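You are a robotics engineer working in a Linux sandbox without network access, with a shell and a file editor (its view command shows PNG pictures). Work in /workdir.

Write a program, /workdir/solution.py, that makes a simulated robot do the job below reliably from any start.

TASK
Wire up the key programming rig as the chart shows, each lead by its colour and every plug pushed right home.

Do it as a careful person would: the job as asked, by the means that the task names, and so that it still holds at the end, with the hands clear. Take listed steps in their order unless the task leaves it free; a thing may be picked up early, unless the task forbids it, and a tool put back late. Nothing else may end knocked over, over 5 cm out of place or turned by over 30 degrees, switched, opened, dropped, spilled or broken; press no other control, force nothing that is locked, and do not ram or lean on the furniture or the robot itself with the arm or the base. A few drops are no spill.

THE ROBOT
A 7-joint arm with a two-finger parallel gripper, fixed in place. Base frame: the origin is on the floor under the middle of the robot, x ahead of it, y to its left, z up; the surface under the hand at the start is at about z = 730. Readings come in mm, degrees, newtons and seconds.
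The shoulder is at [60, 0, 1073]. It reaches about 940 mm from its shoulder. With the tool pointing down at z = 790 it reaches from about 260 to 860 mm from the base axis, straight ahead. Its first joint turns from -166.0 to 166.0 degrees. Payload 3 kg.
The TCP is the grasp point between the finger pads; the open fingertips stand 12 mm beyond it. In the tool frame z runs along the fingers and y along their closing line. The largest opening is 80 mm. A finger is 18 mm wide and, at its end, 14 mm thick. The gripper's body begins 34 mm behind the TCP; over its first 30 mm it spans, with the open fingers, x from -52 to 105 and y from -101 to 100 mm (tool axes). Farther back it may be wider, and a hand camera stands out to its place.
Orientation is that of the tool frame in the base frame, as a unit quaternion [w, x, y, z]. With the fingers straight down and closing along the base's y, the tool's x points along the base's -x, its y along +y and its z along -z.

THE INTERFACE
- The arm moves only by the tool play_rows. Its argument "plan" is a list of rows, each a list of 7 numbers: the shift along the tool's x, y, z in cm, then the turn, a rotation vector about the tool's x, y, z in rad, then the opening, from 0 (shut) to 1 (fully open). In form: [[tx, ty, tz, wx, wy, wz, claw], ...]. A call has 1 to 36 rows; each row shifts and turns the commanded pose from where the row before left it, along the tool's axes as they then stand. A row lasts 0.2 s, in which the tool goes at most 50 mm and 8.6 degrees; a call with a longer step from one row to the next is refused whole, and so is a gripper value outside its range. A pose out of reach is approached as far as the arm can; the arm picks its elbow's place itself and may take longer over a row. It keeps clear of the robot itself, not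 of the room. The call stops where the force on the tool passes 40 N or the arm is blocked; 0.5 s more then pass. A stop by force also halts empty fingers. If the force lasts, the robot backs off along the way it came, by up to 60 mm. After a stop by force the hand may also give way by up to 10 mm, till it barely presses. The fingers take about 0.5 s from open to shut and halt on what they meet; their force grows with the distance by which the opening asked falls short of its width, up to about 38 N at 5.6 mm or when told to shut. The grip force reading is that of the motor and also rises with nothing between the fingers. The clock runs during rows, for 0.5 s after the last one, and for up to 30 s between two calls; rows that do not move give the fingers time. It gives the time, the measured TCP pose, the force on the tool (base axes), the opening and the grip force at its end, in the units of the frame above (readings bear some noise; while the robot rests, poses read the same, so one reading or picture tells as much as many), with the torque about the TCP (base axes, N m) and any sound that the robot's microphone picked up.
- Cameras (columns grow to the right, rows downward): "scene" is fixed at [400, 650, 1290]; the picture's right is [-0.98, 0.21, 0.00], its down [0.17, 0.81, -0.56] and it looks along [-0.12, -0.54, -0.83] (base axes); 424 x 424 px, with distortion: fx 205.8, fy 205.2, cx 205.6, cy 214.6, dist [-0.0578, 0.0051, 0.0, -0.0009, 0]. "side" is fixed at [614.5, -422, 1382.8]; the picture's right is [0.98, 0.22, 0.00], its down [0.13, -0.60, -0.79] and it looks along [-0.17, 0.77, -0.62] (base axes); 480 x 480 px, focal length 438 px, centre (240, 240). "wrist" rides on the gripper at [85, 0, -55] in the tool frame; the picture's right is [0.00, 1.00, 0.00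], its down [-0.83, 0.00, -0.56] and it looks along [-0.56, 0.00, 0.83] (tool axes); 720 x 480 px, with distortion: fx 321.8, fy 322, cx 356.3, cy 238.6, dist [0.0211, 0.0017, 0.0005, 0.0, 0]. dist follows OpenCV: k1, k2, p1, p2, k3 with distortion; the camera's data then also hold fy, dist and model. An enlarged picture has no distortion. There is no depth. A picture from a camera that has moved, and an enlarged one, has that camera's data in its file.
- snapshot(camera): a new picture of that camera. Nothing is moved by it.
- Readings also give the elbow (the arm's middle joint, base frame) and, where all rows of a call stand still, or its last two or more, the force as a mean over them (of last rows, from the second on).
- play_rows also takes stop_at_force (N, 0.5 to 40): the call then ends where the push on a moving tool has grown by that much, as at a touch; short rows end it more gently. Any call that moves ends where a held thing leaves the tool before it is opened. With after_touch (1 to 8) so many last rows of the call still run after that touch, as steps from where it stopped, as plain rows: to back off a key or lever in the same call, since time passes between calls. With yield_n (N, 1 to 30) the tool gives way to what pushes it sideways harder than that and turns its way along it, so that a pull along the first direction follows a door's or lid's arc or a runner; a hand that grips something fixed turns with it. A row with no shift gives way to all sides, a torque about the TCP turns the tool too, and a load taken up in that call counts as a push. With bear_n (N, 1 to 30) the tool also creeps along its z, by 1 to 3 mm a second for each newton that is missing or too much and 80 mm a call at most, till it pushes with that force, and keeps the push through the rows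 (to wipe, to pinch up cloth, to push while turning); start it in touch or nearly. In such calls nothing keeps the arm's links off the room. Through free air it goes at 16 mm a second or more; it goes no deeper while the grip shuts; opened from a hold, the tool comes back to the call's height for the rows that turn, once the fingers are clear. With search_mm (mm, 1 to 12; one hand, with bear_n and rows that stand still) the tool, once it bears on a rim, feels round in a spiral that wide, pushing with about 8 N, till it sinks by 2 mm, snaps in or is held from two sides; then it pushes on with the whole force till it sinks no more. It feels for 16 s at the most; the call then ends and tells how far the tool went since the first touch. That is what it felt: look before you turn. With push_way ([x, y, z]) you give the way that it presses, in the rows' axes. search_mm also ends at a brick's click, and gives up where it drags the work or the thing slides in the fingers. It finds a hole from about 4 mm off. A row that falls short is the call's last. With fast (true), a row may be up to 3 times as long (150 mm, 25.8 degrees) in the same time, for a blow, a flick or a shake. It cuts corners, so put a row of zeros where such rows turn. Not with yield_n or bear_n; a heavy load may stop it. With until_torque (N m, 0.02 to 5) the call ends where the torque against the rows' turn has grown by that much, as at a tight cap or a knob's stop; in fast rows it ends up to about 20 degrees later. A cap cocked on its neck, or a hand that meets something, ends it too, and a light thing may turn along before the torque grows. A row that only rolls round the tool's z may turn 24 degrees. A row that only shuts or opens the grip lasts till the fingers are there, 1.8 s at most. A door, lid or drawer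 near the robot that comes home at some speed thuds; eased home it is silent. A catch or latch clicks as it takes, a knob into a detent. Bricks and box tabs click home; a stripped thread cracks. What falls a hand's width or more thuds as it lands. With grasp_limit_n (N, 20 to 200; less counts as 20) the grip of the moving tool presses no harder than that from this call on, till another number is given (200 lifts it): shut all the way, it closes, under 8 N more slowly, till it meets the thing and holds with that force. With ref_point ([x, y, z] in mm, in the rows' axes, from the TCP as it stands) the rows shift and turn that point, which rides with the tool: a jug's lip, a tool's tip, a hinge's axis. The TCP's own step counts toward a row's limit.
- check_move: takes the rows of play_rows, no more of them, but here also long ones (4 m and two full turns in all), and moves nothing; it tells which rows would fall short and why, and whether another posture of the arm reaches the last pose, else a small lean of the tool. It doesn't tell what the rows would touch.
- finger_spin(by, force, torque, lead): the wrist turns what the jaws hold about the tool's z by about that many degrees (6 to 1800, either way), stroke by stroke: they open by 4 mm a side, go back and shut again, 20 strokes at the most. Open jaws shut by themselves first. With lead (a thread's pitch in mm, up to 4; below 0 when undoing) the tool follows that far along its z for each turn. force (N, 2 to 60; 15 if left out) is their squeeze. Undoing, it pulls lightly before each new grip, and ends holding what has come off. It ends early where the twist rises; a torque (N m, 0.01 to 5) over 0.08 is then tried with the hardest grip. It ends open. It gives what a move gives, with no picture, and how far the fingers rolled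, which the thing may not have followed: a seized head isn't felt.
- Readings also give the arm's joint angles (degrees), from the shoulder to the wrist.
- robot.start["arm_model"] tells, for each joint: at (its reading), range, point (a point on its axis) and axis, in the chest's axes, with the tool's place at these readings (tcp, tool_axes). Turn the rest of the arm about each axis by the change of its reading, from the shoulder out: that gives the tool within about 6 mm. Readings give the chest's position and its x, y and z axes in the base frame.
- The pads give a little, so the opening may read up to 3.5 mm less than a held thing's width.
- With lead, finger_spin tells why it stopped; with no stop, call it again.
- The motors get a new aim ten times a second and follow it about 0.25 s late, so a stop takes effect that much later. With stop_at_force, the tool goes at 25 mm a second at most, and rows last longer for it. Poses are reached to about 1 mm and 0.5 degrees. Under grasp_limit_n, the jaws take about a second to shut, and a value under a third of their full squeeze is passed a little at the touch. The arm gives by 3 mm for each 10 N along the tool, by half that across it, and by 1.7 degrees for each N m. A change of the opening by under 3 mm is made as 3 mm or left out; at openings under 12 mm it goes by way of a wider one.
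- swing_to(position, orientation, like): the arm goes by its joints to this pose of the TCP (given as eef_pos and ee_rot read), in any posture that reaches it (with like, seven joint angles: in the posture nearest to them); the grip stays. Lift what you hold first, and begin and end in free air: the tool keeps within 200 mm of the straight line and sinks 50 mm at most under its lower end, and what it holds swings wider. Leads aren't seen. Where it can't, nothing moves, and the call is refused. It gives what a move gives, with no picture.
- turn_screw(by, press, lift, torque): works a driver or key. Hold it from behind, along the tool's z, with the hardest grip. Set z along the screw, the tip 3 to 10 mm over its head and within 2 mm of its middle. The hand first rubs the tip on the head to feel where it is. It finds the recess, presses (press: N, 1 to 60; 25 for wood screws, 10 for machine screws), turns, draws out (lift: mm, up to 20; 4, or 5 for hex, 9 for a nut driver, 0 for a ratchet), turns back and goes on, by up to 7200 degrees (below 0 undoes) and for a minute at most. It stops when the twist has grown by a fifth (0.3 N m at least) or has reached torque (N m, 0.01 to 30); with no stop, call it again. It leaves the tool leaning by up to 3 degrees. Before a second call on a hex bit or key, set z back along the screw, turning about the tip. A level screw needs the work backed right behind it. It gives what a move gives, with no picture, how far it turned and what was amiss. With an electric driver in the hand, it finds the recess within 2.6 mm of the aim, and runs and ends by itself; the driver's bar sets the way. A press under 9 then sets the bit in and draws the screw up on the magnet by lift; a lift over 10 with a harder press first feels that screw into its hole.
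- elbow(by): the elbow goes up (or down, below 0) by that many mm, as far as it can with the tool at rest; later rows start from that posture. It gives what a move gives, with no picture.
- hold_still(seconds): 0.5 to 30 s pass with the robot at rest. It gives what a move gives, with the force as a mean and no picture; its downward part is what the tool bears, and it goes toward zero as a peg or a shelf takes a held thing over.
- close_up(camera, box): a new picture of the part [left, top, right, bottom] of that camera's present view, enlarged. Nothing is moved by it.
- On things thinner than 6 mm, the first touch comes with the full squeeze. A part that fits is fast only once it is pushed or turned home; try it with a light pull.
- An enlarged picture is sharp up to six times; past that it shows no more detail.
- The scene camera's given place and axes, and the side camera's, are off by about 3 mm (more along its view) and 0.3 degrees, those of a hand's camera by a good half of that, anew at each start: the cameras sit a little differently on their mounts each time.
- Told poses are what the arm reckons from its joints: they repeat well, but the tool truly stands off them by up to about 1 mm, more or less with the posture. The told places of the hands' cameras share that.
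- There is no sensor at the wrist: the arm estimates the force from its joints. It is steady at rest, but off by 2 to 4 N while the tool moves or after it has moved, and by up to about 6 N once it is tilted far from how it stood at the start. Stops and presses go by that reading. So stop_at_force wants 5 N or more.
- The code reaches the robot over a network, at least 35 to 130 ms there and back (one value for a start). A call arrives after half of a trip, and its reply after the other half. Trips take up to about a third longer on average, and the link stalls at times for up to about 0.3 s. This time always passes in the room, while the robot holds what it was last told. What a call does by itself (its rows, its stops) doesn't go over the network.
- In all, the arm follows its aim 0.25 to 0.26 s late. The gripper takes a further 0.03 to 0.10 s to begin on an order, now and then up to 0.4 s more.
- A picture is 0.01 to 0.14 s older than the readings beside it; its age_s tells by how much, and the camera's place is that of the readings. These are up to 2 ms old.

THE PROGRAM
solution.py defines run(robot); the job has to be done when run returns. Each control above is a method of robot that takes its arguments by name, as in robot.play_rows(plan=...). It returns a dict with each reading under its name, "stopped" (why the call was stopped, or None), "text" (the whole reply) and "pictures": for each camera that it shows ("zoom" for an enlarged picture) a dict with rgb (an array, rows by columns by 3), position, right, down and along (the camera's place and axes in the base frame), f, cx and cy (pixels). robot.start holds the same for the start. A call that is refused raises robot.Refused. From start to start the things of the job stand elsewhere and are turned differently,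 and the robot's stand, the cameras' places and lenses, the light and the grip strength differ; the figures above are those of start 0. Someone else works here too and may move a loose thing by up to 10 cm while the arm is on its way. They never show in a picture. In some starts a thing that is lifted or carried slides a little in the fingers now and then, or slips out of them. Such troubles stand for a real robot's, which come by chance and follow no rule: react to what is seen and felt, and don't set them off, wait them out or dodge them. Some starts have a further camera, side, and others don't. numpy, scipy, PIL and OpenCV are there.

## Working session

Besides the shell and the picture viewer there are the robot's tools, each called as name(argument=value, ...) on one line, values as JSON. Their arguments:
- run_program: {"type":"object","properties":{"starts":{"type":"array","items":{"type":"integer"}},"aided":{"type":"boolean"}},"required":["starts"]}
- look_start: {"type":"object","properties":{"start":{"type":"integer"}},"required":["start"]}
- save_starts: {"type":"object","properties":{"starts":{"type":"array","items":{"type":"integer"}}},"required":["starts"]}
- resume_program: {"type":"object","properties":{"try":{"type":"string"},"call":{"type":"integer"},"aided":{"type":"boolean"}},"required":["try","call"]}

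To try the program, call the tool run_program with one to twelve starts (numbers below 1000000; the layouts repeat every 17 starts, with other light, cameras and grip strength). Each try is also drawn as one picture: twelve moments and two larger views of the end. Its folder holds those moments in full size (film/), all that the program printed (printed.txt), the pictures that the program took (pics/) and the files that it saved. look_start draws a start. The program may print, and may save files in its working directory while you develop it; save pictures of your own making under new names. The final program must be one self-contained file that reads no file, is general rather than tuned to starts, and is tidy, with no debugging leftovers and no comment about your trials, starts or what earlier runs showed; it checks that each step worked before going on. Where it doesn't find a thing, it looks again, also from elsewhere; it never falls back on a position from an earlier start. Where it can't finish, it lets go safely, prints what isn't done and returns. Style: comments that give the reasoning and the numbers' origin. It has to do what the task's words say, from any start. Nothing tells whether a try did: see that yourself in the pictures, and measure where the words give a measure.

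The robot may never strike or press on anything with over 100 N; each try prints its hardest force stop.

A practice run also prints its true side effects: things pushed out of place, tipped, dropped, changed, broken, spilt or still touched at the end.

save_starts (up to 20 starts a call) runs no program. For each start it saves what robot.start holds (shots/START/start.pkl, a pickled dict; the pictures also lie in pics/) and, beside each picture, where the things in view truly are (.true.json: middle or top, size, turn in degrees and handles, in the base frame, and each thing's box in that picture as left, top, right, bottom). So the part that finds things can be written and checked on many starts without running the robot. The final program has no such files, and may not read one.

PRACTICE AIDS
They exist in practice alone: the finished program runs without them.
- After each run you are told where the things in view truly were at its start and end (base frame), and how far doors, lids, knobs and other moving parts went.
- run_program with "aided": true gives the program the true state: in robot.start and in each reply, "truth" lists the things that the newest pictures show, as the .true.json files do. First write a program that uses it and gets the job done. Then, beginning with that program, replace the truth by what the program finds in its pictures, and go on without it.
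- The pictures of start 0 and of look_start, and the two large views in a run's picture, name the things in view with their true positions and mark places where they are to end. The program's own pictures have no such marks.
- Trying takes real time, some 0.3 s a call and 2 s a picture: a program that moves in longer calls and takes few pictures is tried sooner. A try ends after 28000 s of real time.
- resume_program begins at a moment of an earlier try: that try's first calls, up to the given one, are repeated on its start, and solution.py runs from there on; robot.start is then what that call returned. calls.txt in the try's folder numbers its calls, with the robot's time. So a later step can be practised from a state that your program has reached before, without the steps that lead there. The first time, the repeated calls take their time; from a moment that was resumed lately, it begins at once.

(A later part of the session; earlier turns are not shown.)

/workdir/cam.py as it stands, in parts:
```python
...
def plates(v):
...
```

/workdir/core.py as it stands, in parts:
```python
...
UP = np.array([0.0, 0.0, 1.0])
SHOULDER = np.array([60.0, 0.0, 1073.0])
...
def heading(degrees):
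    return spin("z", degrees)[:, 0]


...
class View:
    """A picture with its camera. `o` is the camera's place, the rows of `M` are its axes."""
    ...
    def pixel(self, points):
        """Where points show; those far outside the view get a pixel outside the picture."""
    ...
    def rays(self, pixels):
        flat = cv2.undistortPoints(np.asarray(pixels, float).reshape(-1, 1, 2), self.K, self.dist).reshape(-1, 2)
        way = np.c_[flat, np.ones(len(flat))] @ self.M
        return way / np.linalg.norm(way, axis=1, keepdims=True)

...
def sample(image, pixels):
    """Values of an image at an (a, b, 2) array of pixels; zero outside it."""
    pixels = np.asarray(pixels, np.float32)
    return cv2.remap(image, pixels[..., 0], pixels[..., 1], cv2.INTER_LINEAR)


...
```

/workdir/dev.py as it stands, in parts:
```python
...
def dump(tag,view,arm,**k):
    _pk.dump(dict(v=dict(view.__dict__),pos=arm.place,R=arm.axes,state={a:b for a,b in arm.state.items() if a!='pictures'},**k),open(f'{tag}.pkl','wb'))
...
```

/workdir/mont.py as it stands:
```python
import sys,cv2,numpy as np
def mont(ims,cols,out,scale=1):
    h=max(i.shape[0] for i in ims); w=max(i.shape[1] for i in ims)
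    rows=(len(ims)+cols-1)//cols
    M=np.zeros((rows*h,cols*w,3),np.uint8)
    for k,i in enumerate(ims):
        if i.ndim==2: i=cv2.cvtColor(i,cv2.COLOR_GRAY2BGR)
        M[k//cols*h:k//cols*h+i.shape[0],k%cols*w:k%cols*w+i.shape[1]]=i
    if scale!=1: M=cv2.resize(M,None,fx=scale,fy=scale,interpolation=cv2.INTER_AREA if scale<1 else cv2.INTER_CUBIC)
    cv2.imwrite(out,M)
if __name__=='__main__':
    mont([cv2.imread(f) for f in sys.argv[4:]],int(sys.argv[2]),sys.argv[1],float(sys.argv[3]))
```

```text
truly, at the end (base frame, mm): green lead middle [375.0, 412.0, 736.0]; green plug middle [402.0, 512.0, 737.0], turned -30.0 degrees; green plug middle [448.0, 489.0, 738.0], turned -29.0 degrees; black lead middle [401.0, 377.0, 734.0]; black plug middle [482.0, 437.0, 737.0], turned -63.0 degrees; black plug middle [488.0, 384.0, 737.0], turned -66.0 degrees; white lead middle [491.0, 249.0, 734.0]; white plug middle [545.0, 326.0, 737.0], turned -51.0 degrees; white plug middle [578.0, 286.0, 737.0], turned -51.0 degrees; yellow lead middle [590.0, 157.0, 734.0]; yellow plug middle [613.0, 251.0, 737.0], turned -29.0 degrees; yellow plug middle [658.0, 226.0, 737.0], turned -29.0 degrees; blue lead middle [697.0, 100.0, 734.0]; blue plug middle [710.0, 196.0, 737.0], turned -23.0 degrees; blue plug middle [758.0, 176.0, 737.0], turned -23.0 degrees; red lead middle [783.0, -2.0, 734.0]
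0.5479157 [490. 560. 730.] 45
 t 2.7 e [ 0.1 -0.3 -0.2] F [-0.6, 0.8, 0.2] T [-0.11, -0.01, -0.23] o 80.0 0.1 j [49.2, 5.4, -24.5, 118.8, 2.6, 56.2, -21.6] []
 t 4.5 e [-0.5 -0.1  0.2] F [1.2, -0.9, -0.8] T [0.15, 0.05, -0.13] o 80.0 0.0 j [63.3, 22.1, -16.9, 105.3, 6.7, 73.7, -1.6] []
 t 6.3 e [-0.2 -0.3  0.2] F [0.5, 0.1, -1.0] T [-0.03, -0.01, -0.05] o 80.0 0.0 j [47.5, 28.8, -24.6, 97.1, 4.6, 75.2, -23.4] []
 t 8.2 e [-0.   0.4  0. ] F [0.0, -0.8, 0.0] T [0.09, -0.1, -0.01] o 80.0 0.0 j [22.9, 53.5, -24.5, 56.5, 6.8, 88.5, -41.2] []
 t 9.6 e [-0.3  0.3  0.7] F [0.6, 0.6, -0.3] T [-0.07, -0.14, -0.11] o 80.0 0.0 j [29.8, 35.6, -20.8, 96.9, 20.1, 47.0, -45.6] []
 t 11.2 e [0.  0.4 0.6] F [1.5, -0.3, -1.2] T [0.13, 0.22, 0.09] o 80.0 0.1 j [45.5, 22.8, -19.3, 117.4, 14.6, 37.1, -28.4] []
 t 12.9 e [-0.5  0.2  0.7] F [0.8, -0.3, -0.1] T [0.11, -0.06, 0.02] o 80.0 0.1 j [62.0, 18.1, -17.7, 124.5, 9.7, 33.7, -7.4] []
 t 18.4 e [-0.5  0.6  0.1] F [0.3, 1.1, -0.5] T [-0.12, 0.01, -0.05] o 31.9 0.1 j [67.3, 33.2, -11.3, 110.0, 9.9, 37.6, -10.0] []
 t 20.1 e [-0.4 -0.2  0.4] F [-0.5, 0.6, -0.3] T [-0.21, 0.07, -0.12] o 31.9 0.1 j [63.1, 32.8, -17.8, 112.2, 16.2, 37.2, 7.9] []
 t 21.4 e [-0.1  0.4  0.6] F [-0.2, 0.2, -0.3] T [0.05, -0.05, 0.02] o 31.9 0.1 j [51.9, 29.8, -17.8, 117.3, 16.0, 34.9, -15.9] []
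 t 22.9 e [-0.2  0.3  0.1] F [-0.2, 1.5, -0.7] T [-0.12, 0.03, -0.03] o 31.9 0.0 j [38.8, 32.2, -14.1, 112.3, 12.6, 37.0, -44.5] []
 t 24.2 e [-0.   0.5  0.6] F [0.1, 0.7, -0.5] T [-0.11, -0.09, -0.1] o 31.9 0.0 j [29.4, 42.3, -13.9, 94.0, 13.5, 45.5, -57.6] []

start 4: the program ran to its end; ended at 29 s after 37 calls; force stops 0; side effects: none; picture: runs/008_start4/film.png
truly, at the start (base frame, mm): green lead middle [284.0, 321.0, 735.0]; green plug middle [322.0, 419.0, 737.0], turned -36.0 degrees; green plug middle [364.0, 388.0, 738.0], turned -35.0 degrees; black lead middle [357.0, 304.0, 734.0]; black plug middle [433.0, 361.0, 737.0], turned -69.0 degrees; black plug middle [452.0, 313.0, 737.0], turned -69.0 degrees; white lead middle [434.0, 208.0, 734.0]; white plug middle [497.0, 278.0, 737.0], turned -58.0 degrees; white plug middle [525.0, 234.0, 737.0], turned -58.0 degrees; yellow lead middle [500.0, 144.0, 734.0]; yellow plug middle [579.0, 201.0, 737.0], turned -69.0 degrees; yellow plug middle [597.0, 152.0, 738.0], turned -70.0 degrees; blue lead middle [593.0, 135.0, 734.0]; blue plug middle [668.0, 195.0, 737.0], turned -66.0 degrees; blue plug middle [689.0, 148.0, 737.0], turned -66.0 degrees; red lead middle [645.0, 29.0, 734.0]
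truly, at the end (base frame, mm): green lead middle [284.0, 321.0, 735.0]; green plug middle [322.0, 419.0, 737.0], turned -36.0 degrees; green plug middle [364.0, 388.0, 738.0], turned -35.0 degrees; black lead middle [357.0, 304.0, 734.0]; black plug middle [433.0, 361.0, 737.0], turned -69.0 degrees; black plug middle [452.0, 313.0, 737.0], turned -69.0 degrees; white lead middle [434.0, 208.0, 734.0]; white plug middle [497.0, 278.0, 737.0], turned -58.0 degrees; white plug middle [525.0, 234.0, 737.0], turned -58.0 degrees; yellow lead middle [500.0, 144.0, 734.0]; yellow plug middle [579.0, 201.0, 737.0], turned -69.0 degrees; yellow plug middle [597.0, 152.0, 738.0], turned -70.0 degrees; blue lead middle [593.0, 135.0, 734.0]; blue plug middle [668.0, 195.0, 737.0], turned -66.0 degrees; blue plug middle [689.0, 148.0, 737.0], turned -66.0 degrees; red lead middle [645.0, 29.0, 734.0]
0.5094675 [420. 490. 730.] 45
 t 2.3 e [ 0.6 -0.4  0. ] F [0.6, 0.5, 1.3] T [-0.18, -0.02, 0.14] o 80.0 0.1 j [31.8, -10.4, -10.5, 136.6, -2.2, 53.6, -22.3] []
 t 4.5 e [-0.4 -0.2  0.2] F [0.7, 0.7, 1.3] T [-0.11, -0.13, 0.02] o 80.0 0.0 j [43.3, 5.9, 5.3, 127.6, 0.7, 66.5, 3.5] []
 t 6.5 e [ 0.3 -0.5 -0.2] F [0.3, 0.8, 1.4] T [-0.17, -0.09, 0.05] o 80.0 0.0 j [28.7, 11.9, -5.8, 119.6, -6.7, 67.3, -18.5] []
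 t 8.5 e [ 0.5 -0.1  0.5] F [0.4, 0.5, -0.1] T [-0.11, 0.05, 0.2] o 80.0 0.0 j [16.1, 33.2, -14.5, 88.6, -5.5, 74.1, -39.8] []
 t 10.1 e [-0.4 -0.5 -0.2] F [-1.0, 0.1, 2.1] T [0.02, -0.26, 0.0] o 80.0 0.0 j [13.7, 21.7, -7.1, 117.5, 8.9, 37.3, -44.5] []
 t 11.9 e [-0.9 -0.6  0.2] F [-0.2, -0.4, 2.3] T [-0.05, -0.12, -0.09] o 80.0 0.1 j [26.0, 8.8, -2.6, 137.4, 4.0, 29.3, -24.7] []
 t 13.9 e [-0.1  0.5 -0.4] F [0.2, -0.4, 1.8] T [0.03, -0.16, 0.07] o 80.0 0.1 j [37.9, 4.1, 6.0, 144.3, -1.0, 26.8, 0.1] []
 t 21.1 e [ 1.3 -0.4 -0.5] F [-0.3, -0.4, 2.6] T [-0.09, -0.23, 0.08] o 31.9 0.1 j [48.7, 18.0, 8.3, 136.4, -6.1, 25.8, 8.3] []
 t 23.8 e [-0.3  0.4 -0.6] F [0.3, 0.3, 1.7] T [0.09, -0.22, 0.19] o 31.9 0.1 j [43.2, 20.6, 0.4, 131.6, 0.0, 27.8, 22.8] []
 t 25.4 e [-0.1  0.6 -0.3] F [0.0, -0.1, 2.1] T [-0.18, -0.19, 0.0] o 31.9 0.1 j [31.7, 20.5, 0.8, 131.6, -0.1, 28.0, 0.5] []
 t 27.0 e [-0.6  0.9 -0.3] F [-0.2, 1.2, 1.4] T [-0.28, -0.2, 0.04] o 31.9 0.2 j [24.5, 25.1, -3.1, 123.6, 2.5, 31.3, -1.4] []
 t 28.5 e [-0.7  0.1 -0.3] F [0.4, -1.9, 2.6] T [0.0, -0.05, 0.13] o 31.9 0.0 j [20.5, 35.8, -2.7, 104.5, 2.1, 39.9, -7.3] []

start 5: the program ran to its end; ended at 31 s after 37 calls; force stops 0; side effects: none; picture: runs/008_start5/film.png
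truly, at the start (base frame, mm): green lead middle [313.0, 496.0, 733.0]; green plug middle [397.0, 561.0, 737.0], turned -69.0 degrees; green plug middle [415.0, 512.0, 737.0], turned -69.0 degrees; black lead middle [433.0, 355.0, 734.0]; black plug middle [434.0, 450.0, 737.0], turned -17.0 degrees; black plug middle [484.0, 435.0, 737.0], turned -17.0 degrees; white lead middle [502.0, 306.0, 734.0]; white plug middle [554.0, 386.0, 737.0], turned -49.0 degrees; white plug middle [588.0, 346.0, 737.0], turned -49.0 degrees; yellow lead middle [543.0, 217.0, 734.0]; yellow plug middle [593.0, 299.0, 737.0], turned -46.0 degrees; yellow plug middle [630.0, 263.0, 737.0], turned -48.0 degrees; blue lead middle [568.0, 142.0, 734.0]; blue plug middle [653.0, 189.0, 737.0], turned -78.0 degrees; blue plug middle [664.0, 138.0, 737.0], turned -76.0 degrees; red lead middle [700.0, 102.0, 734.0]
truly, at the end (base frame, mm): green lead middle [313.0, 496.0, 733.0]; green plug middle [397.0, 561.0, 737.0], turned -69.0 degrees; green plug middle [415.0, 512.0, 737.0], turned -69.0 degrees; black lead middle [433.0, 355.0, 734.0]; black plug middle [434.0, 450.0, 737.0], turned -17.0 degrees; black plug middle [484.0, 435.0, 737.0], turned -17.0 degrees; white lead middle [502.0, 306.0, 734.0]; white plug middle [554.0, 386.0, 737.0], turned -49.0 degrees; white plug middle [588.0, 346.0, 737.0], turned -49.0 degrees; yellow lead middle [543.0, 217.0, 734.0]; yellow plug middle [593.0, 299.0, 737.0], turned -46.0 degrees; yellow plug middle [630.0, 263.0, 737.0], turned -48.0 degrees; blue lead middle [568.0, 142.0, 734.0]; blue plug middle [653.0, 189.0, 737.0], turned -78.0 degrees; blue plug middle [664.0, 138.0, 737.0], turned -76.0 degrees; red lead middle [700.0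, 102.0, 734.0]
0.54153246 [440. 590. 730.] 45
 t 3.0 e [-0.2 -0.6  0.1] F [-1.0, 0.2, -1.3] T [-0.02, -0.14, -0.09] o 80.0 0.1 j [20.5, 0.1, 9.9, 124.8, -0.1, 55.4, -14.6] []
 t 5.0 e [-0.  -0.9 -0.5] F [0.4, 0.0, 1.4] T [0.12, 0.11, -0.07] o 80.0 0.1 j [35.1, 21.1, 20.0, 107.4, -4.0, 72.8, 12.0] []
 t 7.2 e [ 0.1 -1.8 -0.6] F [-0.4, 1.5, 1.5] T [-0.11, 0.02, 0.11] o 80.0 0.1 j [21.0, 22.2, 11.0, 104.6, -8.9, 73.5, -9.1] []
 t 9.9 e [-0.2  1.3  0.2] F [-0.6, -0.8, -0.1] T [0.19, -0.18, -0.02] o 80.0 0.1 j [10.0, 39.7, 3.6, 76.0, -13.1, 81.8, -28.2] []
 t 12.3 e [-0.1 -0.  -0.4] F [2.9, 0.8, -0.1] T [-0.1, 0.28, 0.01] o 80.0 0.1 j [5.9, 27.6, 10.1, 108.4, -3.2, 40.2, -28.0] []
 t 14.1 e [ 0.3 -0.6 -0.5] F [2.0, 0.2, 0.7] T [-0.14, 0.2, 0.03] o 80.0 0.1 j [17.6, 18.1, 13.8, 124.2, -5.5, 33.4, -10.0] []
 t 15.8 e [ 0.4 -0.8 -0.3] F [0.7, -0.2, -1.0] T [0.13, 0.12, 0.01] o 80.0 0.0 j [31.8, 16.5, 17.9, 127.1, -10.0, 32.6, 12.0] []
 t 22.3 e [-0.1 -0.2 -0.5] F [-0.4, 0.3, 1.2] T [-0.08, 0.0, -0.04] o 32.0 0.0 j [47.3, 38.6, 12.3, 100.6, -11.7, 42.2, 45.0] []
 t 24.7 e [-0.  -0.7 -0.3] F [0.1, 0.5, -1.2] T [-0.14, 0.12, -0.1] o 32.0 0.1 j [28.5, 30.7, 22.0, 117.1, -19.2, 35.4, -9.6] []
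 t 26.5 e [ 0.4 -0.5 -0.3] F [-1.0, 0.2, 1.5] T [0.05, -0.12, -0.08] o 32.0 0.0 j [24.5, 35.2, 14.1, 107.0, -12.2, 39.5, 4.7] []
 t 28.8 e [-0.3  0.7  0.2] F [0.1, 0.0, -0.3] T [-0.11, 0.02, 0.07] o 32.0 0.1 j [16.4, 32.9, 13.5, 111.0, -12.0, 37.6, -6.6] []
 t 30.7 e [ 0.3 -0.3 -0.2] F [0.5, -1.8, 1.7] T [0.17, -0.05, -0.02] o 32.0 0.0 j [11.7, 33.7, 6.1, 108.4, -5.0, 38.2, 8.6] []

start 6: the program ran to its end; ended at 31 s after 37 calls; force stops 0; side effects: none; picture: runs/008_start6/film.png
truly, at the start (base frame, mm): green lead middle [343.0, 376.0, 734.0]; green plug middle [422.0, 445.0, 737.0], turned -63.0 degrees; green plug middle [445.0, 399.0, 737.0], turned -63.0 degrees; black lead middle [453.0, 234.0, 734.0]; black plug middle [442.0, 330.0, 737.0], turned -10.0 degrees; black plug middle [508.0, 314.0, 738.0], turned -19.0 degrees; white lead middle [482.0, 228.0, 735.0]; white plug middle [562.0, 279.0, 737.0], turned -74.0 degrees; white plug middle [577.0, 228.0, 737.0], turned -74.0 degrees; yellow lead middle [578.0, 142.0, 734.0]; yellow plug middle [637.0, 219.0, 737.0], turned -53.0 degrees; yellow plug middle [669.0, 177.0, 737.0], turned -53.0 degrees; blue lead middle [683.0, 70.0, 734.0]; blue plug middle [723.0, 158.0, 737.0], turned -40.0 degrees; blue plug middle [763.0, 125.0, 737.0], turned -40.0 degrees; red lead middle [720.0, -7.0, 734.0]
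truly, at the end (base frame, mm): green lead middle [343.0, 376.0, 734.0]; green plug middle [422.0, 445.0, 737.0], turned -63.0 degrees; green plug middle [445.0, 399.0, 737.0], turned -63.0 degrees; black lead middle [453.0, 234.0, 734.0]; black plug middle [442.0, 330.0, 737.0], turned -10.0 degrees; black plug middle [508.0, 314.0, 738.0], turned -19.0 degrees; white lead middle [482.0, 228.0, 735.0]; white plug middle [562.0, 279.0, 737.0], turned -74.0 degrees; white plug middle [577.0, 228.0, 737.0], turned -74.0 degrees; yellow lead middle [578.0, 142.0, 734.0]; yellow plug middle [637.0, 219.0, 737.0], turned -53.0 degrees; yellow plug middle [669.0, 177.0, 737.0], turned -53.0 degrees; blue lead middle [683.0, 70.0, 734.0]; blue plug middle [723.0, 158.0, 737.0], turned -40.0 degrees; blue plug middle [763.0, 125.0, 737.0], turned -40.0 degrees; red lead middle [720.0, -7.0, 734.0]
0.6410947 [490. 500. 730.] 45
 t 3.5 e [-0.1  0.5  0.4] F [-1.6, 1.4, 1.4] T [0.01, 0.1, -0.28] o 80.0 0.0 j [36.3, 1.3, -16.8, 123.3, 0.5, 55.4, -25.7] []
 t 6.4 e [ 0.3 -0.3  0.2] F [-0.6, 1.9, 0.7] T [-0.22, 0.03, -0.01] o 80.0 0.1 j [51.2, 14.5, -7.6, 115.6, 1.4, 70.0, -2.4] []
 t 8.3 e [ 0.7 -0.9  0.5] F [0.4, 1.9, 1.4] T [-0.01, 0.08, -0.11] o 80.0 0.0 j [35.1, 23.3, -15.3, 103.5, -2.3, 72.2, -24.1] []
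 t 10.3 e [0.7 0.1 0.1] F [-0.5, 2.5, 1.3] T [0.01, -0.07, -0.01] o 80.0 0.0 j [15.2, 50.1, -17.4, 60.6, -0.1, 85.6, -43.0] []
 t 12.2 e [ 0.5 -0.5  0.7] F [-0.8, 0.1, 0.9] T [0.25, 0.16, -0.08] o 80.0 0.2 j [17.9, 32.7, -12.6, 99.8, 13.8, 44.8, -47.2] []
 t 14.0 e [0.1 0.1 0.9] F [-0.5, -1.6, 0.8] T [0.14, -0.05, -0.02] o 80.0 0.1 j [31.8, 18.4, -10.4, 123.0, 8.8, 34.5, -30.2] []
 t 15.8 e [-0.1 -0.2  0.7] F [-0.4, -1.0, 0.0] T [0.29, 0.0, -0.11] o 80.0 0.0 j [45.2, 11.9, -5.4, 132.9, 2.6, 30.3, -7.4] []
 t 22.0 e [-0.6 -0.   0.5] F [0.7, 0.0, -0.3] T [0.1, 0.1, -0.1] o 31.9 0.0 j [57.9, 27.2, -7.2, 120.1, 5.6, 33.1, 19.8] []
 t 24.4 e [-0.  -0.   0.5] F [0.4, 1.7, 0.6] T [0.08, 0.27, -0.28] o 31.9 0.0 j [39.8, 18.6, 1.6, 134.9, -1.4, 26.5, -37.5] []
 t 27.1 e [-0.2 -0.1  1. ] F [0.5, 0.3, 0.5] T [0.1, 0.29, -0.04] o 31.9 0.1 j [39.7, 27.6, -10.6, 119.5, 9.1, 33.8, 6.5] []
 t 28.7 e [ 0.5 -0.   1.1] F [-1.3, 1.6, 0.9] T [0.0, 0.03, -0.07] o 31.9 0.1 j [29.1, 32.9, -8.4, 109.9, 7.9, 37.6, -21.3] []
 t 30.2 e [-0.4  0.8  0.2] F [-1.6, 0.9, 1.1] T [-0.02, 0.0, -0.12] o 31.9 0.1 j [19.0, 42.0, -5.9, 93.3, 6.0, 44.9, -39.7] []

start 7: the program ran to its end; ended at 30 s after 37 calls; force stops 0; side effects: none; picture: runs/008_start7/film.png
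truly, at the start (base frame, mm): green lead middle [144.0, 424.0, 734.0]; green plug middle [196.0, 515.0, 737.0], turned -44.0 degrees; green plug middle [234.0, 479.0, 737.0], turned -44.0 degrees; black lead middle [229.0, 320.0, 734.0]; black plug middle [264.0, 408.0, 737.0], turned -38.0 degrees; black plug middle [305.0, 376.0, 737.0], turned -38.0 degrees; white lead middle [333.0, 292.0, 734.0]; white plug middle [383.0, 377.0, 737.0], turned -54.0 degrees; white plug middle [414.0, 335.0, 737.0], turned -54.0 degrees; yellow lead middle [274.0, 216.0, 734.0]; yellow plug middle [338.0, 289.0, 738.0], turned -57.0 degrees; yellow plug middle [367.0, 245.0, 737.0], turned -56.0 degrees; blue lead middle [519.0, 133.0, 734.0]; blue plug middle [510.0, 229.0, 737.0], turned -10.0 degrees; blue plug middle [561.0, 220.0, 737.0], turned -9.0 degrees; red lead middle [544.0, 66.0, 735.0]
truly, at the end (base frame, mm): green lead middle [144.0, 424.0, 734.0]; green plug middle [196.0, 515.0, 737.0], turned -44.0 degrees; green plug middle [234.0, 479.0, 737.0], turned -44.0 degrees; black lead middle [229.0, 320.0, 734.0]; black plug middle [264.0, 408.0, 737.0], turned -38.0 degrees; black plug middle [305.0, 376.0, 737.0], turned -38.0 degrees; white lead middle [333.0, 292.0, 734.0]; white plug middle [383.0, 377.0, 737.0], turned -54.0 degrees; white plug middle [414.0, 335.0, 737.0], turned -54.0 degrees; yellow lead middle [274.0, 216.0, 734.0]; yellow plug middle [338.0, 289.0, 738.0], turned -57.0 degrees; yellow plug middle [367.0, 245.0, 737.0], turned -56.0 degrees; blue lead middle [519.0, 133.0, 734.0]; blue plug middle [510.0, 229.0, 737.0], turned -10.0 degrees; blue plug middle [561.0, 220.0, 737.0], turned -9.0 degrees; red lead middle [544.0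, 66.0, 735.0]
0.4388018 [270. 560. 730.] 45
 t 2.6 e [0.  0.3 0.1] F [0.7, -1.6, 0.4] T [0.11, -0.03, -0.05] o 80.1 0.1 j [24.2, -28.4, 15.3, 152.5, 8.7, 55.5, -12.3] []
 t 5.3 e [ 0.4 -0.5 -0.4] F [-0.1, -1.3, -1.0] T [-0.07, 0.03, -0.05] o 80.1 0.0 j [32.8, 3.1, 34.4, 132.3, 6.4, 63.7, 18.7] []
 t 8.0 e [-0.2  1.1 -0. ] F [-0.1, -0.3, -0.1] T [-0.24, -0.05, 0.06] o 80.1 0.1 j [18.6, -2.7, 20.0, 138.4, -1.5, 63.9, -5.7] []
 t 9.9 e [-0.3  0.1 -0.5] F [-1.4, 0.7, -0.7] T [-0.26, -0.21, 0.01] o 80.1 0.0 j [5.6, 10.0, 7.1, 122.6, -12.7, 65.2, -25.1] []
 t 11.6 e [ 0.1  0.6 -0.1] F [-0.9, -0.3, 0.7] T [-0.15, -0.11, -0.05] o 80.1 0.1 j [6.3, 3.6, 11.3, 144.9, 3.9, 27.1, -30.8] []
 t 13.5 e [-0.5  0.6 -0.3] F [1.1, -0.7, 1.0] T [-0.1, 0.17, -0.09] o 80.1 0.1 j [17.9, -4.2, 23.2, 154.8, 5.0, 24.0, -8.3] []
 t 16.0 e [0.5 0.1 0. ] F [0.0, -0.2, 0.3] T [-0.2, -0.05, -0.3] o 80.1 0.1 j [27.4, -0.5, 36.8, 150.3, -3.0, 25.2, 22.0] []
 t 22.9 e [ 0.5  0.6 -0.6] F [-0.1, -1.4, 0.6] T [0.13, -0.04, -0.07] o 31.9 0.1 j [41.7, 26.4, 31.3, 127.7, -25.9, 32.1, 46.6] []
 t 24.4 e [-0.5 -0.4  0.3] F [-1.2, 0.8, 0.7] T [-0.21, -0.2, 0.03] o 31.9 0.0 j [25.9, 16.5, 33.9, 143.2, -21.8, 24.5, 26.4] []
 t 25.9 e [ 0.3  0.2 -0. ] F [-0.5, -0.5, -0.5] T [-0.16, -0.2, -0.3] o 31.9 0.0 j [20.4, 20.5, 26.6, 135.2, -19.4, 27.9, 26.8] []
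 t 27.5 e [ 0.  -0.  -0.1] F [-0.6, 0.3, 0.1] T [-0.15, -0.13, -0.14] o 31.9 0.1 j [13.8, 8.2, 29.4, 154.0, -12.3, 19.1, 21.4] []
 t 29.5 e [-0.5  0.7 -0.6] F [-0.7, 1.1, 0.3] T [-0.26, -0.11, -0.07] o 31.9 0.1 j [-4.4, 21.9, 30.0, 134.1, -23.0, 28.9, -35.8] []

start 8: the program ran to its end; ended at 30 s after 37 calls; force stops 0; side effects: none; picture: runs/008_start8/film.png
truly, at the start (base frame, mm): green lead middle [220.0, 426.0, 734.0]; green plug middle [262.0, 522.0, 737.0], turned -38.0 degrees; green plug middle [303.0, 490.0, 737.0], turned -38.0 degrees; black lead middle [353.0, 343.0, 734.0]; black plug middle [376.0, 435.0, 737.0], turned -30.0 degrees; black plug middle [421.0, 409.0, 737.0], turned -30.0 degrees; white lead middle [400.0, 263.0, 734.0]; white plug middle [449.0, 344.0, 737.0], turned -47.0 degrees; white plug middle [484.0, 306.0, 737.0], turned -47.0 degrees; yellow lead middle [455.0, 133.0, 734.0]; yellow plug middle [455.0, 230.0, 737.0], turned -15.0 degrees; yellow plug middle [505.0, 217.0, 737.0], turned -17.0 degrees; blue lead middle [539.0, 148.0, 734.0]; blue plug middle [607.0, 217.0, 737.0], turned -60.0 degrees; blue plug middle [633.0, 172.0, 737.0], turned -60.0 degrees; red lead middle [589.0, 54.0, 734.0]
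truly, at the end (base frame, mm): green lead middle [220.0, 426.0, 734.0]; green plug middle [262.0, 522.0, 737.0], turned -38.0 degrees; green plug middle [303.0, 490.0, 737.0], turned -38.0 degrees; black lead middle [353.0, 343.0, 734.0]; black plug middle [376.0, 435.0, 737.0], turned -30.0 degrees; black plug middle [421.0, 409.0, 737.0], turned -30.0 degrees; white lead middle [400.0, 263.0, 734.0]; white plug middle [449.0, 344.0, 737.0], turned -47.0 degrees; white plug middle [484.0, 306.0, 737.0], turned -47.0 degrees; yellow lead middle [455.0, 133.0, 734.0]; yellow plug middle [455.0, 230.0, 737.0], turned -15.0 degrees; yellow plug middle [505.0, 217.0, 737.0], turned -17.0 degrees; blue lead middle [539.0, 148.0, 734.0]; blue plug middle [607.0, 217.0, 737.0], turned -60.0 degrees; blue plug middle [633.0, 172.0, 737.0], turned -60.0 degrees; red lead middle [589.0, 54.0, 734.0]
0.44866097 [350. 560. 730.] 45
 t 3.0 e [ 0.5  0.3 -0.4] F [-2.0, -0.5, 1.8] T [-0.02, -0.26, -0.23] o 80.0 0.0 j [53.0, -16.2, -19.6, 141.8, -6.3, 53.8, -7.1] []
 t 5.1 e [-0.3  0.2  0.6] F [1.9, 0.1, -0.4] T [-0.21, 0.34, -0.25] o 80.0 0.2 j [63.7, 8.2, -4.6, 124.5, 5.8, 66.8, 10.8] []
 t 7.1 e [ 0.5 -0.4 -0.1] F [0.4, 3.1, 0.8] T [-0.48, -0.04, -0.12] o 80.0 0.1 j [53.6, 8.0, -21.1, 125.6, -1.3, 66.5, -12.1] []
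 t 9.0 e [1.  0.  0.2] F [1.3, -1.0, 1.1] T [-0.1, 0.18, -0.06] o 80.0 0.0 j [35.3, 24.5, -27.1, 104.6, -0.4, 69.6, -36.1] []
 t 10.6 e [ 0.2  0.4 -0.2] F [0.5, -0.5, 1.8] T [-0.11, 0.16, 0.0] o 80.0 0.1 j [35.5, 14.9, -20.1, 129.3, 14.0, 33.0, -40.3] []
 t 12.3 e [-1.2  0.3 -0.3] F [1.4, 0.0, 1.0] T [0.07, 0.11, -0.09] o 80.0 0.1 j [48.9, 5.2, -14.2, 142.9, 4.6, 27.2, -14.2] []
 t 14.1 e [0.  0.1 0.2] F [-0.1, -1.0, 0.6] T [0.1, 0.08, -0.06] o 80.0 0.1 j [60.2, 5.2, -4.3, 142.7, -1.5, 27.4, 12.2] []
 t 21.2 e [ 0.3 -0.5  1.1] F [0.4, 0.7, -0.2] T [-0.26, 0.24, -0.04] o 32.0 0.0 j [70.5, 25.3, -2.0, 123.1, 1.7, 31.7, 15.3] []
 t 23.6 e [-0.6  0.6 -0.5] F [1.2, -0.5, 1.3] T [0.0, 0.3, 0.01] o 32.0 0.1 j [56.3, 22.9, -2.0, 127.6, 1.9, 29.5, -7.3] []
 t 25.2 e [-0.7  0.8 -0.5] F [-2.5, 0.7, 1.3] T [-0.15, -0.36, -0.05] o 32.0 0.0 j [50.9, 21.0, -8.7, 131.2, 6.9, 28.4, -6.6] []
 t 27.0 e [-0.7  0.6 -0.6] F [0.2, 1.1, 1.6] T [-0.24, 0.19, -0.11] o 32.0 0.0 j [36.9, 13.3, -5.2, 144.3, 3.4, 22.4, -46.3] []
 t 29.2 e [-1.   1.6 -1.2] F [-1.3, 1.0, 0.4] T [-0.27, -0.13, -0.04] o 32.0 0.1 j [36.5, 30.2, -14.5, 116.2, 12.3, 35.4, -16.2] []

start 9: the program ran to its end; ended at 29 s after 37 calls; force stops 0; side effects: none; picture: runs/008_start9/film.png
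truly, at the start (base frame, mm): green lead middle [224.0, 469.0, 734.0]; green plug middle [282.0, 556.0, 737.0], turned -48.0 degrees; green plug middle [316.0, 517.0, 737.0], turned -48.0 degrees; black lead middle [346.0, 400.0, 733.0]; black plug middle [360.0, 483.0, 737.0], turned -9.0 degrees; black plug middle [411.0, 474.0, 737.0], turned -9.0 degrees; white lead middle [346.0, 328.0, 734.0]; white plug middle [414.0, 394.0, 737.0], turned -62.0 degrees; white plug middle [438.0, 348.0, 737.0], turned -62.0 degrees; yellow lead middle [463.0, 239.0, 734.0]; yellow plug middle [502.0, 329.0, 737.0], turned -39.0 degrees; yellow plug middle [543.0, 296.0, 737.0], turned -39.0 degrees; blue lead middle [534.0, 205.0, 734.0]; blue plug middle [594.0, 281.0, 737.0], turned -54.0 degrees; blue plug middle [625.0, 239.0, 737.0], turned -54.0 degrees; red lead middle [601.0, 131.0, 734.0]
truly, at the end (base frame, mm): green lead middle [224.0, 469.0, 734.0]; green plug middle [282.0, 556.0, 737.0], turned -48.0 degrees; green plug middle [316.0, 517.0, 737.0], turned -48.0 degrees; black lead middle [346.0, 400.0, 733.0]; black plug middle [360.0, 483.0, 737.0], turned -9.0 degrees; black plug middle [411.0, 474.0, 737.0], turned -9.0 degrees; white lead middle [346.0, 328.0, 734.0]; white plug middle [414.0, 394.0, 737.0], turned -62.0 degrees; white plug middle [438.0, 348.0, 737.0], turned -62.0 degrees; yellow lead middle [463.0, 239.0, 734.0]; yellow plug middle [502.0, 329.0, 737.0], turned -39.0 degrees; yellow plug middle [543.0, 296.0, 737.0], turned -39.0 degrees; blue lead middle [534.0, 205.0, 734.0]; blue plug middle [594.0, 281.0, 737.0], turned -54.0 degrees; blue plug middle [625.0, 239.0, 737.0], turned -54.0 degrees; red lead middle [601.0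, 131.0, 734.0]
0.4836381 [340. 630. 730.] 45
 t 3.0 e [ 0.5 -0.9 -0.2] F [-0.9, -1.0, 0.5] T [0.04, 0.02, 0.02] o 79.9 0.1 j [26.3, -9.8, 14.1, 135.9, 3.1, 53.8, -6.4] []
 t 4.9 e [ 0.6 -0.9  0.2] F [-0.7, -1.1, 0.5] T [0.19, 0.04, 0.0] o 79.9 0.0 j [39.2, 18.5, 25.9, 112.3, -1.3, 69.8, 20.9] []
 t 7.5 e [-0.3  0.6 -0. ] F [0.1, -0.6, -0.7] T [0.07, 0.04, -0.02] o 79.9 0.0 j [24.1, 13.1, 16.2, 118.2, -5.4, 69.2, -1.6] []
 t 9.4 e [-0.6 -0.1 -0.5] F [-0.9, -1.6, -0.5] T [0.15, -0.09, 0.03] o 79.9 0.2 j [11.8, 23.6, 6.5, 102.4, -11.7, 72.7, -21.6] []
 t 11.6 e [ 0.6 -0.5 -0.1] F [-0.9, -0.9, 0.5] T [0.09, -0.17, 0.15] o 79.9 0.1 j [10.5, 16.0, 11.5, 127.0, -2.5, 32.8, -21.6] []
 t 13.3 e [ 0.2 -0.9 -0. ] F [0.8, -2.6, 0.1] T [0.34, 0.09, -0.04] o 79.9 0.0 j [23.3, 10.3, 17.3, 136.0, -5.5, 29.2, 0.0] []
 t 15.0 e [ 0.9  0.1 -0.3] F [0.3, -2.0, 0.7] T [0.24, 0.08, 0.05] o 79.9 0.1 j [38.1, 13.7, 22.2, 131.7, -12.4, 31.4, 25.0] []
 t 20.3 e [ 1.1  0.2 -0.5] F [-0.7, -0.4, 0.0] T [0.07, -0.07, 0.06] o 31.8 0.0 j [48.4, 32.3, 19.7, 113.7, -17.7, 37.1, 37.5] []
 t 22.9 e [ 0.1  0.1 -0.7] F [-1.8, 0.3, 2.1] T [0.03, -0.13, -0.07] o 31.8 0.2 j [31.8, 29.7, 26.2, 120.5, -22.8, 34.4, -6.8] []
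 t 25.8 e [0.4 0.3 0.2] F [-1.0, -0.3, -0.5] T [0.08, 0.0, -0.09] o 31.8 0.0 j [31.1, 22.7, 15.6, 129.2, -12.7, 29.3, 28.5] []
 t 27.2 e [0.3 0.  0. ] F [-1.9, 0.1, -0.2] T [0.03, 0.01, 0.05] o 31.8 0.0 j [18.1, 25.7, 18.0, 124.5, -14.7, 31.7, -4.3] []
 t 28.5 e [ 0.1 -0.3  0.5] F [-1.5, -0.2, 0.1] T [0.0, 0.02, 0.07] o 31.8 0.1 j [14.8, 31.8, 13.3, 112.7, -11.4, 37.0, -0.6] []

start 10: the program ran to its end; ended at 27 s after 37 calls; force stops 0; side effects: none; picture: runs/008_start10/film.png
truly, at the start (base frame, mm): green lead middle [210.0, 378.0, 734.0]; green plug middle [233.0, 480.0, 737.0], turned -28.0 degrees; green plug middle [280.0, 456.0, 737.0], turned -25.0 degrees; black lead middle [241.0, 298.0, 734.0]; black plug middle [299.0, 378.0, 737.0], turned -49.0 degrees; black plug middle [326.0, 330.0, 737.0], turned -50.0 degrees; white lead middle [334.0, 203.0, 734.0]; white plug middle [383.0, 284.0, 737.0], turned -48.0 degrees; white plug middle [418.0, 246.0, 737.0], turned -47.0 degrees; yellow lead middle [430.0, 174.0, 734.0]; yellow plug middle [487.0, 253.0, 737.0], turned -51.0 degrees; yellow plug middle [520.0, 213.0, 737.0], turned -51.0 degrees; blue lead middle [475.0, 9.0, 734.0]; blue plug middle [479.0, 105.0, 737.0], turned -17.0 degrees; blue plug middle [529.0, 90.0, 737.0], turned -17.0 degrees; red lead middle [569.0, 19.0, 734.0]
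truly, at the end (base frame, mm): green lead middle [210.0, 378.0, 734.0]; green plug middle [233.0, 480.0, 737.0], turned -28.0 degrees; green plug middle [280.0, 456.0, 737.0], turned -25.0 degrees; black lead middle [241.0, 298.0, 734.0]; black plug middle [299.0, 378.0, 737.0], turned -49.0 degrees; black plug middle [326.0, 330.0, 737.0], turned -50.0 degrees; white lead middle [334.0, 203.0, 734.0]; white plug middle [383.0, 284.0, 737.0], turned -48.0 degrees; white plug middle [418.0, 246.0, 737.0], turned -47.0 degrees; yellow lead middle [430.0, 174.0, 734.0]; yellow plug middle [487.0, 253.0, 737.0], turned -51.0 degrees; yellow plug middle [520.0, 213.0, 737.0], turned -51.0 degrees; blue lead middle [475.0, 9.0, 734.0]; blue plug middle [479.0, 105.0, 737.0], turned -17.0 degrees; blue plug middle [529.0, 90.0, 737.0], turned -17.0 degrees; red lead middle [569.0, 19.0, 734.0]
0.38200423 [300. 510. 730.] 51
 t 2.4 e [-0.2 -0.3 -0.4] F [2.9, 1.6, -0.7] T [-0.04, 0.21, -0.06] o 80.1 0.0 j [39.5, -22.4, -9.9, 148.2, -4.2, 53.8, -18.2] []
 t 5.0 e [-0.  -0.9  0.4] F [1.6, 0.8, -1.9] T [-0.19, 0.19, -0.11] o 80.1 0.0 j [51.5, -1.8, 8.5, 137.4, 3.8, 64.2, 6.7] []
 t 7.5 e [-0.3  1.2 -0.2] F [0.6, 0.7, -0.5] T [-0.06, 0.01, -0.12] o 80.1 0.0 j [36.1, 1.9, -4.7, 133.0, -7.0, 64.2, -15.4] []
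 t 9.3 e [ 0.1  0.4 -0.8] F [0.9, 1.0, -0.2] T [-0.07, 0.11, -0.06] o 80.1 0.2 j [25.2, 21.7, -16.7, 107.0, -7.5, 67.5, -38.4] []
 t 11.5 e [ 0.2  0.1 -0.2] F [2.6, 0.7, -0.9] T [0.08, 0.14, -0.06] o 80.1 0.0 j [23.1, 12.6, -10.0, 131.8, 9.4, 32.3, -45.3] []
 t 13.1 e [-0.8  0.8  0.1] F [1.0, -0.6, -2.1] T [0.13, 0.0, -0.07] o 80.1 0.1 j [34.2, 0.0, -2.2, 149.7, 3.0, 25.8, -21.5] []
 t 14.7 e [-0.6 -0.1  0.1] F [3.4, -1.1, 0.5] T [0.11, 0.34, -0.07] o 80.1 0.0 j [44.4, -3.5, 11.6, 154.0, 0.1, 24.6, 5.0] []
 t 20.2 e [-0.5 -0.1 -0.5] F [4.3, 0.1, -1.5] T [0.09, 0.42, -0.19] o 31.9 0.1 j [55.7, 20.2, 13.3, 133.2, -9.9, 27.3, 15.3] []
 t 22.2 e [-0.   0.6 -0.3] F [2.7, 1.2, 0.2] T [-0.06, 0.31, -0.11] o 31.9 0.1 j [48.2, 12.6, 8.4, 145.4, -4.9, 22.1, 19.8] []
 t 23.5 e [-0.5  0.5 -0.1] F [0.0, -0.1, -0.9] T [0.05, -0.02, -0.17] o 31.9 0.0 j [35.8, 10.5, 5.2, 148.8, -1.9, 20.6, 0.7] []
 t 24.8 e [ 0.2 -0.4 -0.6] F [0.7, 1.3, 1.4] T [-0.08, -0.02, -0.12] o 31.9 0.0 j [28.4, 18.1, 2.1, 135.9, -1.0, 26.2, -7.6] []
 t 26.4 e [-0.4  0.6 -0.1] F [2.4, 0.9, 0.5] T [-0.02, 0.15, -0.09] o 31.9 0.0 j [10.2, 10.2, 4.7, 149.2, -2.0, 20.7, -56.7] []

start 11: the program ran to its end; ended at 26 s after 37 calls; force stops 0; side effects: none; picture: runs/008_start11/film.png
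truly, at the start (base frame, mm): green lead middle [317.0, 457.0, 734.0]; green plug middle [351.0, 556.0, 737.0], turned -33.0 degrees; green plug middle [394.0, 528.0, 737.0], turned -33.0 degrees; black lead middle [353.0, 336.0, 734.0]; black plug middle [361.0, 430.0, 737.0], turned -21.0 degrees; black plug middle [410.0, 411.0, 737.0], turned -21.0 degrees; white lead middle [427.0, 286.0, 734.0]; white plug middle [471.0, 370.0, 737.0], turned -44.0 degrees; white plug middle [508.0, 334.0, 737.0], turned -44.0 degrees; yellow lead middle [504.0, 246.0, 734.0]; yellow plug middle [564.0, 323.0, 737.0], turned -53.0 degrees; yellow plug middle [595.0, 281.0, 737.0], turned -53.0 degrees; blue lead middle [461.0, 146.0, 733.0]; blue plug middle [505.0, 232.0, 737.0], turned -42.0 degrees; blue plug middle [544.0, 197.0, 737.0], turned -42.0 degrees; red lead middle [664.0, 63.0, 734.0]
truly, at the end (base frame, mm): green lead middle [317.0, 457.0, 734.0]; green plug middle [351.0, 556.0, 737.0], turned -33.0 degrees; green plug middle [394.0, 528.0, 737.0], turned -33.0 degrees; black lead middle [353.0, 336.0, 734.0]; black plug middle [361.0, 430.0, 737.0], turned -21.0 degrees; black plug middle [410.0, 411.0, 737.0], turned -21.0 degrees; white lead middle [427.0, 286.0, 734.0]; white plug middle [471.0, 370.0, 737.0], turned -44.0 degrees; white plug middle [508.0, 334.0, 737.0], turned -44.0 degrees; yellow lead middle [504.0, 246.0, 734.0]; yellow plug middle [564.0, 323.0, 737.0], turned -53.0 degrees; yellow plug middle [595.0, 281.0, 737.0], turned -53.0 degrees; blue lead middle [461.0, 146.0, 733.0]; blue plug middle [505.0, 232.0, 737.0], turned -42.0 degrees; blue plug middle [544.0, 197.0, 737.0], turned -42.0 degrees; red lead middle [664.0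, 63.0, 734.0]
0.5241522 [380. 600. 730.] 45
 t 2.3 e [-0.2  0.3 -0.2] F [-0.8, -0.6, -1.9] T [-0.04, -0.02, -0.01] o 80.0 0.1 j [27.8, -7.4, 7.1, 133.6, 1.4, 53.8, -11.1] []
 t 4.2 e [-0.5  0.4  0.3] F [-0.3, -1.8, -2.0] T [0.19, 0.14, 0.12] o 80.0 0.1 j [40.4, 16.5, 19.5, 113.9, -0.6, 69.5, 15.4] []
 t 6.0 e [-0.5  0.2  0. ] F [-0.9, 1.7, -1.9] T [-0.34, 0.18, -0.02] o 80.0 0.1 j [25.8, 14.8, 9.5, 115.4, -5.9, 69.8, -6.6] []
 t 7.9 e [ 0.2 -0.3  0.1] F [-3.1, 0.9, -2.3] T [-0.21, -0.1, 0.14] o 80.0 0.0 j [13.2, 28.6, 1.1, 94.4, -10.8, 74.7, -26.3] []
 t 9.3 e [ 0.2 -0.2  0.7] F [-0.9, -1.5, -0.2] T [0.24, -0.07, 0.09] o 80.0 0.0 j [11.0, 19.5, 7.0, 121.2, 0.2, 35.0, -27.6] []
 t 11.0 e [-0.5 -0.3  0.1] F [-0.3, 0.3, 0.2] T [0.17, 0.05, -0.05] o 80.0 0.0 j [23.6, 11.7, 12.1, 133.7, -3.1, 29.8, -7.0] []
 t 12.6 e [-0.7  0.3  0.3] F [-0.1, 0.3, -1.2] T [0.02, 0.09, 0.08] o 80.0 0.2 j [37.6, 12.4, 17.6, 133.0, -9.0, 30.5, 17.3] []
 t 18.5 e [-0.2  0.4  0.3] F [-0.3, 1.4, -1.0] T [-0.18, -0.03, -0.05] o 31.9 0.0 j [47.3, 35.6, 15.9, 106.7, -14.5, 40.0, 14.7] []
 t 20.6 e [ 0.2 -0.1  0.2] F [-0.5, -0.2, -1.6] T [0.08, 0.12, 0.01] o 31.9 0.1 j [35.2, 22.6, 18.9, 130.0, -14.8, 29.3, -3.4] []
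 t 21.9 e [ 0.2  1.4 -0.3] F [-1.4, 1.1, -0.4] T [-0.28, -0.06, 0.12] o 31.9 0.1 j [29.0, 25.5, 12.6, 123.9, -9.8, 31.8, 2.8] []
 t 23.4 e [-0.4  0.5 -0.5] F [-1.9, 0.7, -1.3] T [-0.14, 0.0, 0.1] o 31.9 0.2 j [23.7, 30.8, 9.1, 114.0, -7.8, 35.9, 0.8] []
 t 25.5 e [0.6 0.1 0.3] F [-0.6, 2.2, -0.7] T [-0.21, 0.12, 0.04] o 31.9 0.0 j [15.9, 19.0, 11.1, 134.9, -8.4, 26.7, -13.9] []
```

```bash
cd /workdir; cat > dv.py <<'E'
import pickle,cv2,sys,glob,json,os,numpy as np
from mont import mont
np.set_printoptions(suppress=True,precision=2,linewidth=170)
_src=''.join(open(f).read() for f in sorted(glob.glob('/workdir/src/*.py')))
open('/workdir/core.py','w').write(_src)
from core import *
def L(f):
    d=pickle.load(open(f,'rb'))
    if 'v' in d:
        v=View.__new__(View); v.__dict__.update(d['v']); d['view']=v
    elif 'pic' in d: d['view']=View(d['pic'])
    return d
def PV(f):
    p=json.load(open(f[:-4]+'.json')); p['rgb']=np.ascontiguousarray(cv2.imread(f)[...,::-1]); return View(p)
def bgr(v): return np.ascontiguousarray(v.rgb[...,::-1])
def ortho(v,o,a,b,ar,br,res):
    A,B=np.meshgrid(np.arange(*ar,res),np.arange(*br,res))
    return sample(v.rgb,v.pixel(o+A[...,None]*a+B[...,None]*b))[...,::-1].copy()
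if __name__=='__main__':
    mont([bgr(L(f'{sys.argv[1]}/{t}.pkl')['view']) for t in sys.argv[4:]],int(sys.argv[2]),'v/a.png',float(sys.argv[3]))
E
cat > t4.py <<'E'
from dv import *
from cam import plates
S=np.array([0,70,112,154,210.4,252.4,308.9,350.9,392.9,452.1,494.1,565.2])
G={0:(390,530),1:(380,530),2:(280,570),3:(490,560),4:(420,490),5:(440,590),6:(490,500),7:(270,560),8:(350,560),9:(340,630),10:(300,510),11:(380,600)}
rigs={}
for s in range(12):
    obs=[]; n=heading(45); u=heading(-45); o=np.r_[G[s],730.]
    for i in range(3):
        v=L(f'runs/008_start{s}/rig{i}.pkl')['view']; P=plates(v)
        for d in v.rays(P):
            h=v.o+d*(770-v.o[2])/d[2]
            if abs((h-o)@n)<30: obs.append((h,v.o,d))
    us=np.array([(x[0]-o)@u for x in obs]); sh=min(np.arange(-30,30,.5),key=lambda t:np.minimum(np.abs(us[:,None]-t-S).min(1),8).sum())
    P=[]
    for k in S:
        ob=[x for x,a in zip(obs,us) if abs(a-sh-k)<12]
        if len(ob)<2: P.append([np.nan]*3); continue
        A=sum(np.eye(3)-np.outer(x[2],x[2]) for x in ob); b=sum((np.eye(3)-np.outer(x[2],x[2]))@x[1] for x in ob); P.append(np.linalg.solve(A,b))
    P=np.array(P); ok=~np.isnan(P[:,0]); m=P[ok].mean(0); u=np.r_[np.linalg.svd(P[ok,:2]-m[:2])[2][0],0]; u*=np.sign(u[0]); n=np.cross(UP,u)
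    a=(P-m)@u-S; o=m+u*np.nanmean(a); yaw=np.degrees(np.arctan2(n[1],n[0]))
    print(s,len(obs),o,round(yaw,2),'du',np.round(a-np.nanmean(a),1),'dn',np.nanmax(np.abs((P-m)@n)).round(1),'reach',np.hypot(*(o+565*u-SHOULDER)[:2]).round())
    rigs[s]=(o,yaw)
pickle.dump(rigs,open('rigs.pkl','wb'))
mont([bgr(L(f'runs/008_start{s}/chart.pkl')['view']) for s in range(12)],3,'v/a.png',.8)
E
python3 t4.py
```

```text
0 27 [384.47 530.98 773.07] 45.1 du [ nan  0.1  0.   0.   0.1  0.  -0.   0.   0.1 -0.1 -0.1 -0.1] dn 0.2 reach 737.0
1 27 [385.68 531.37 771.85] 45.02 du [ 0.2  0.1 -0.  -0.1  0.  -0.   0.  -0.  -0.  -0.2 -0.1  nan] dn 0.1 reach 737.0
2 27 [278.66 566.41 773.23] 44.99 du [ nan  0.   0.1  0.1  0.1  0.1  0.   0.   0.  -0.2 -0.2 -0.1] dn 0.1 reach 640.0
3 28 [490.67 567.16 773.18] 45.07 du [ 0.2  0.1 -0.1 -0.1 -0.1 -0.1 -0.  -0.1 -0.  -0.1  0.   0.2] dn 0.3 reach 847.0
4 28 [422.95 495.51 772.16] 45.0 du [-0.6 -0.3 -0.2 -0.2 -0.   0.1  0.2  0.2  0.3  0.2  0.2  0.1] dn 0.3 reach 768.0
5 27 [456.08 600.59 773.17] 44.88 du [-1.  -0.5 -0.4 -0.3 -0.   0.1  0.2  0.3  0.4  0.3  0.4  0.5] dn 0.2 reach 820.0
6 27 [490.63 495.13 772.89] 45.13 du [ 0.3  0.   0.  -0.   0.  -0.  -0.  -0.1 -0.  -0.1 -0.   nan] dn 0.2 reach 837.0
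7 28 [283.39 566.82 769.15] 45.0 du [ 0.1  0.  -0.  -0.1  0.1  0.1  0.1  0.1 -0.  -0.1 -0.1 -0.2] dn 0.3 reach 645.0
8 26 [347.78 564.71 774.28] 44.9 du [ nan  0.2  0.2  0.2  0.2  0.2  0.1 -0.  -0.1 -0.5 -0.6  nan] dn 0.2 reach 706.0
9 27 [351.14 634.62 775.02] 45.3 du [ 0.1 -0.  -0.1 -0.2 -0.1 -0.1 -0.  -0.  -0.   0.1  0.4  nan] dn 0.2 reach 732.0
10 27 [314.67 531.83 771.06] 45.08 du [-0.1 -0.1 -0.2 -0.1 -0.   0.   0.   0.1  0.2  0.1  0.2  nan] dn 0.1 reach 668.0
11 27 [383.83 600.86 773.06] 45.16 du [ 0.3  0.1  0.1  0.1  0.1  0.  -0.  -0.  -0.1 -0.3 -0.3  nan] dn 0.2 reach 752.0
```

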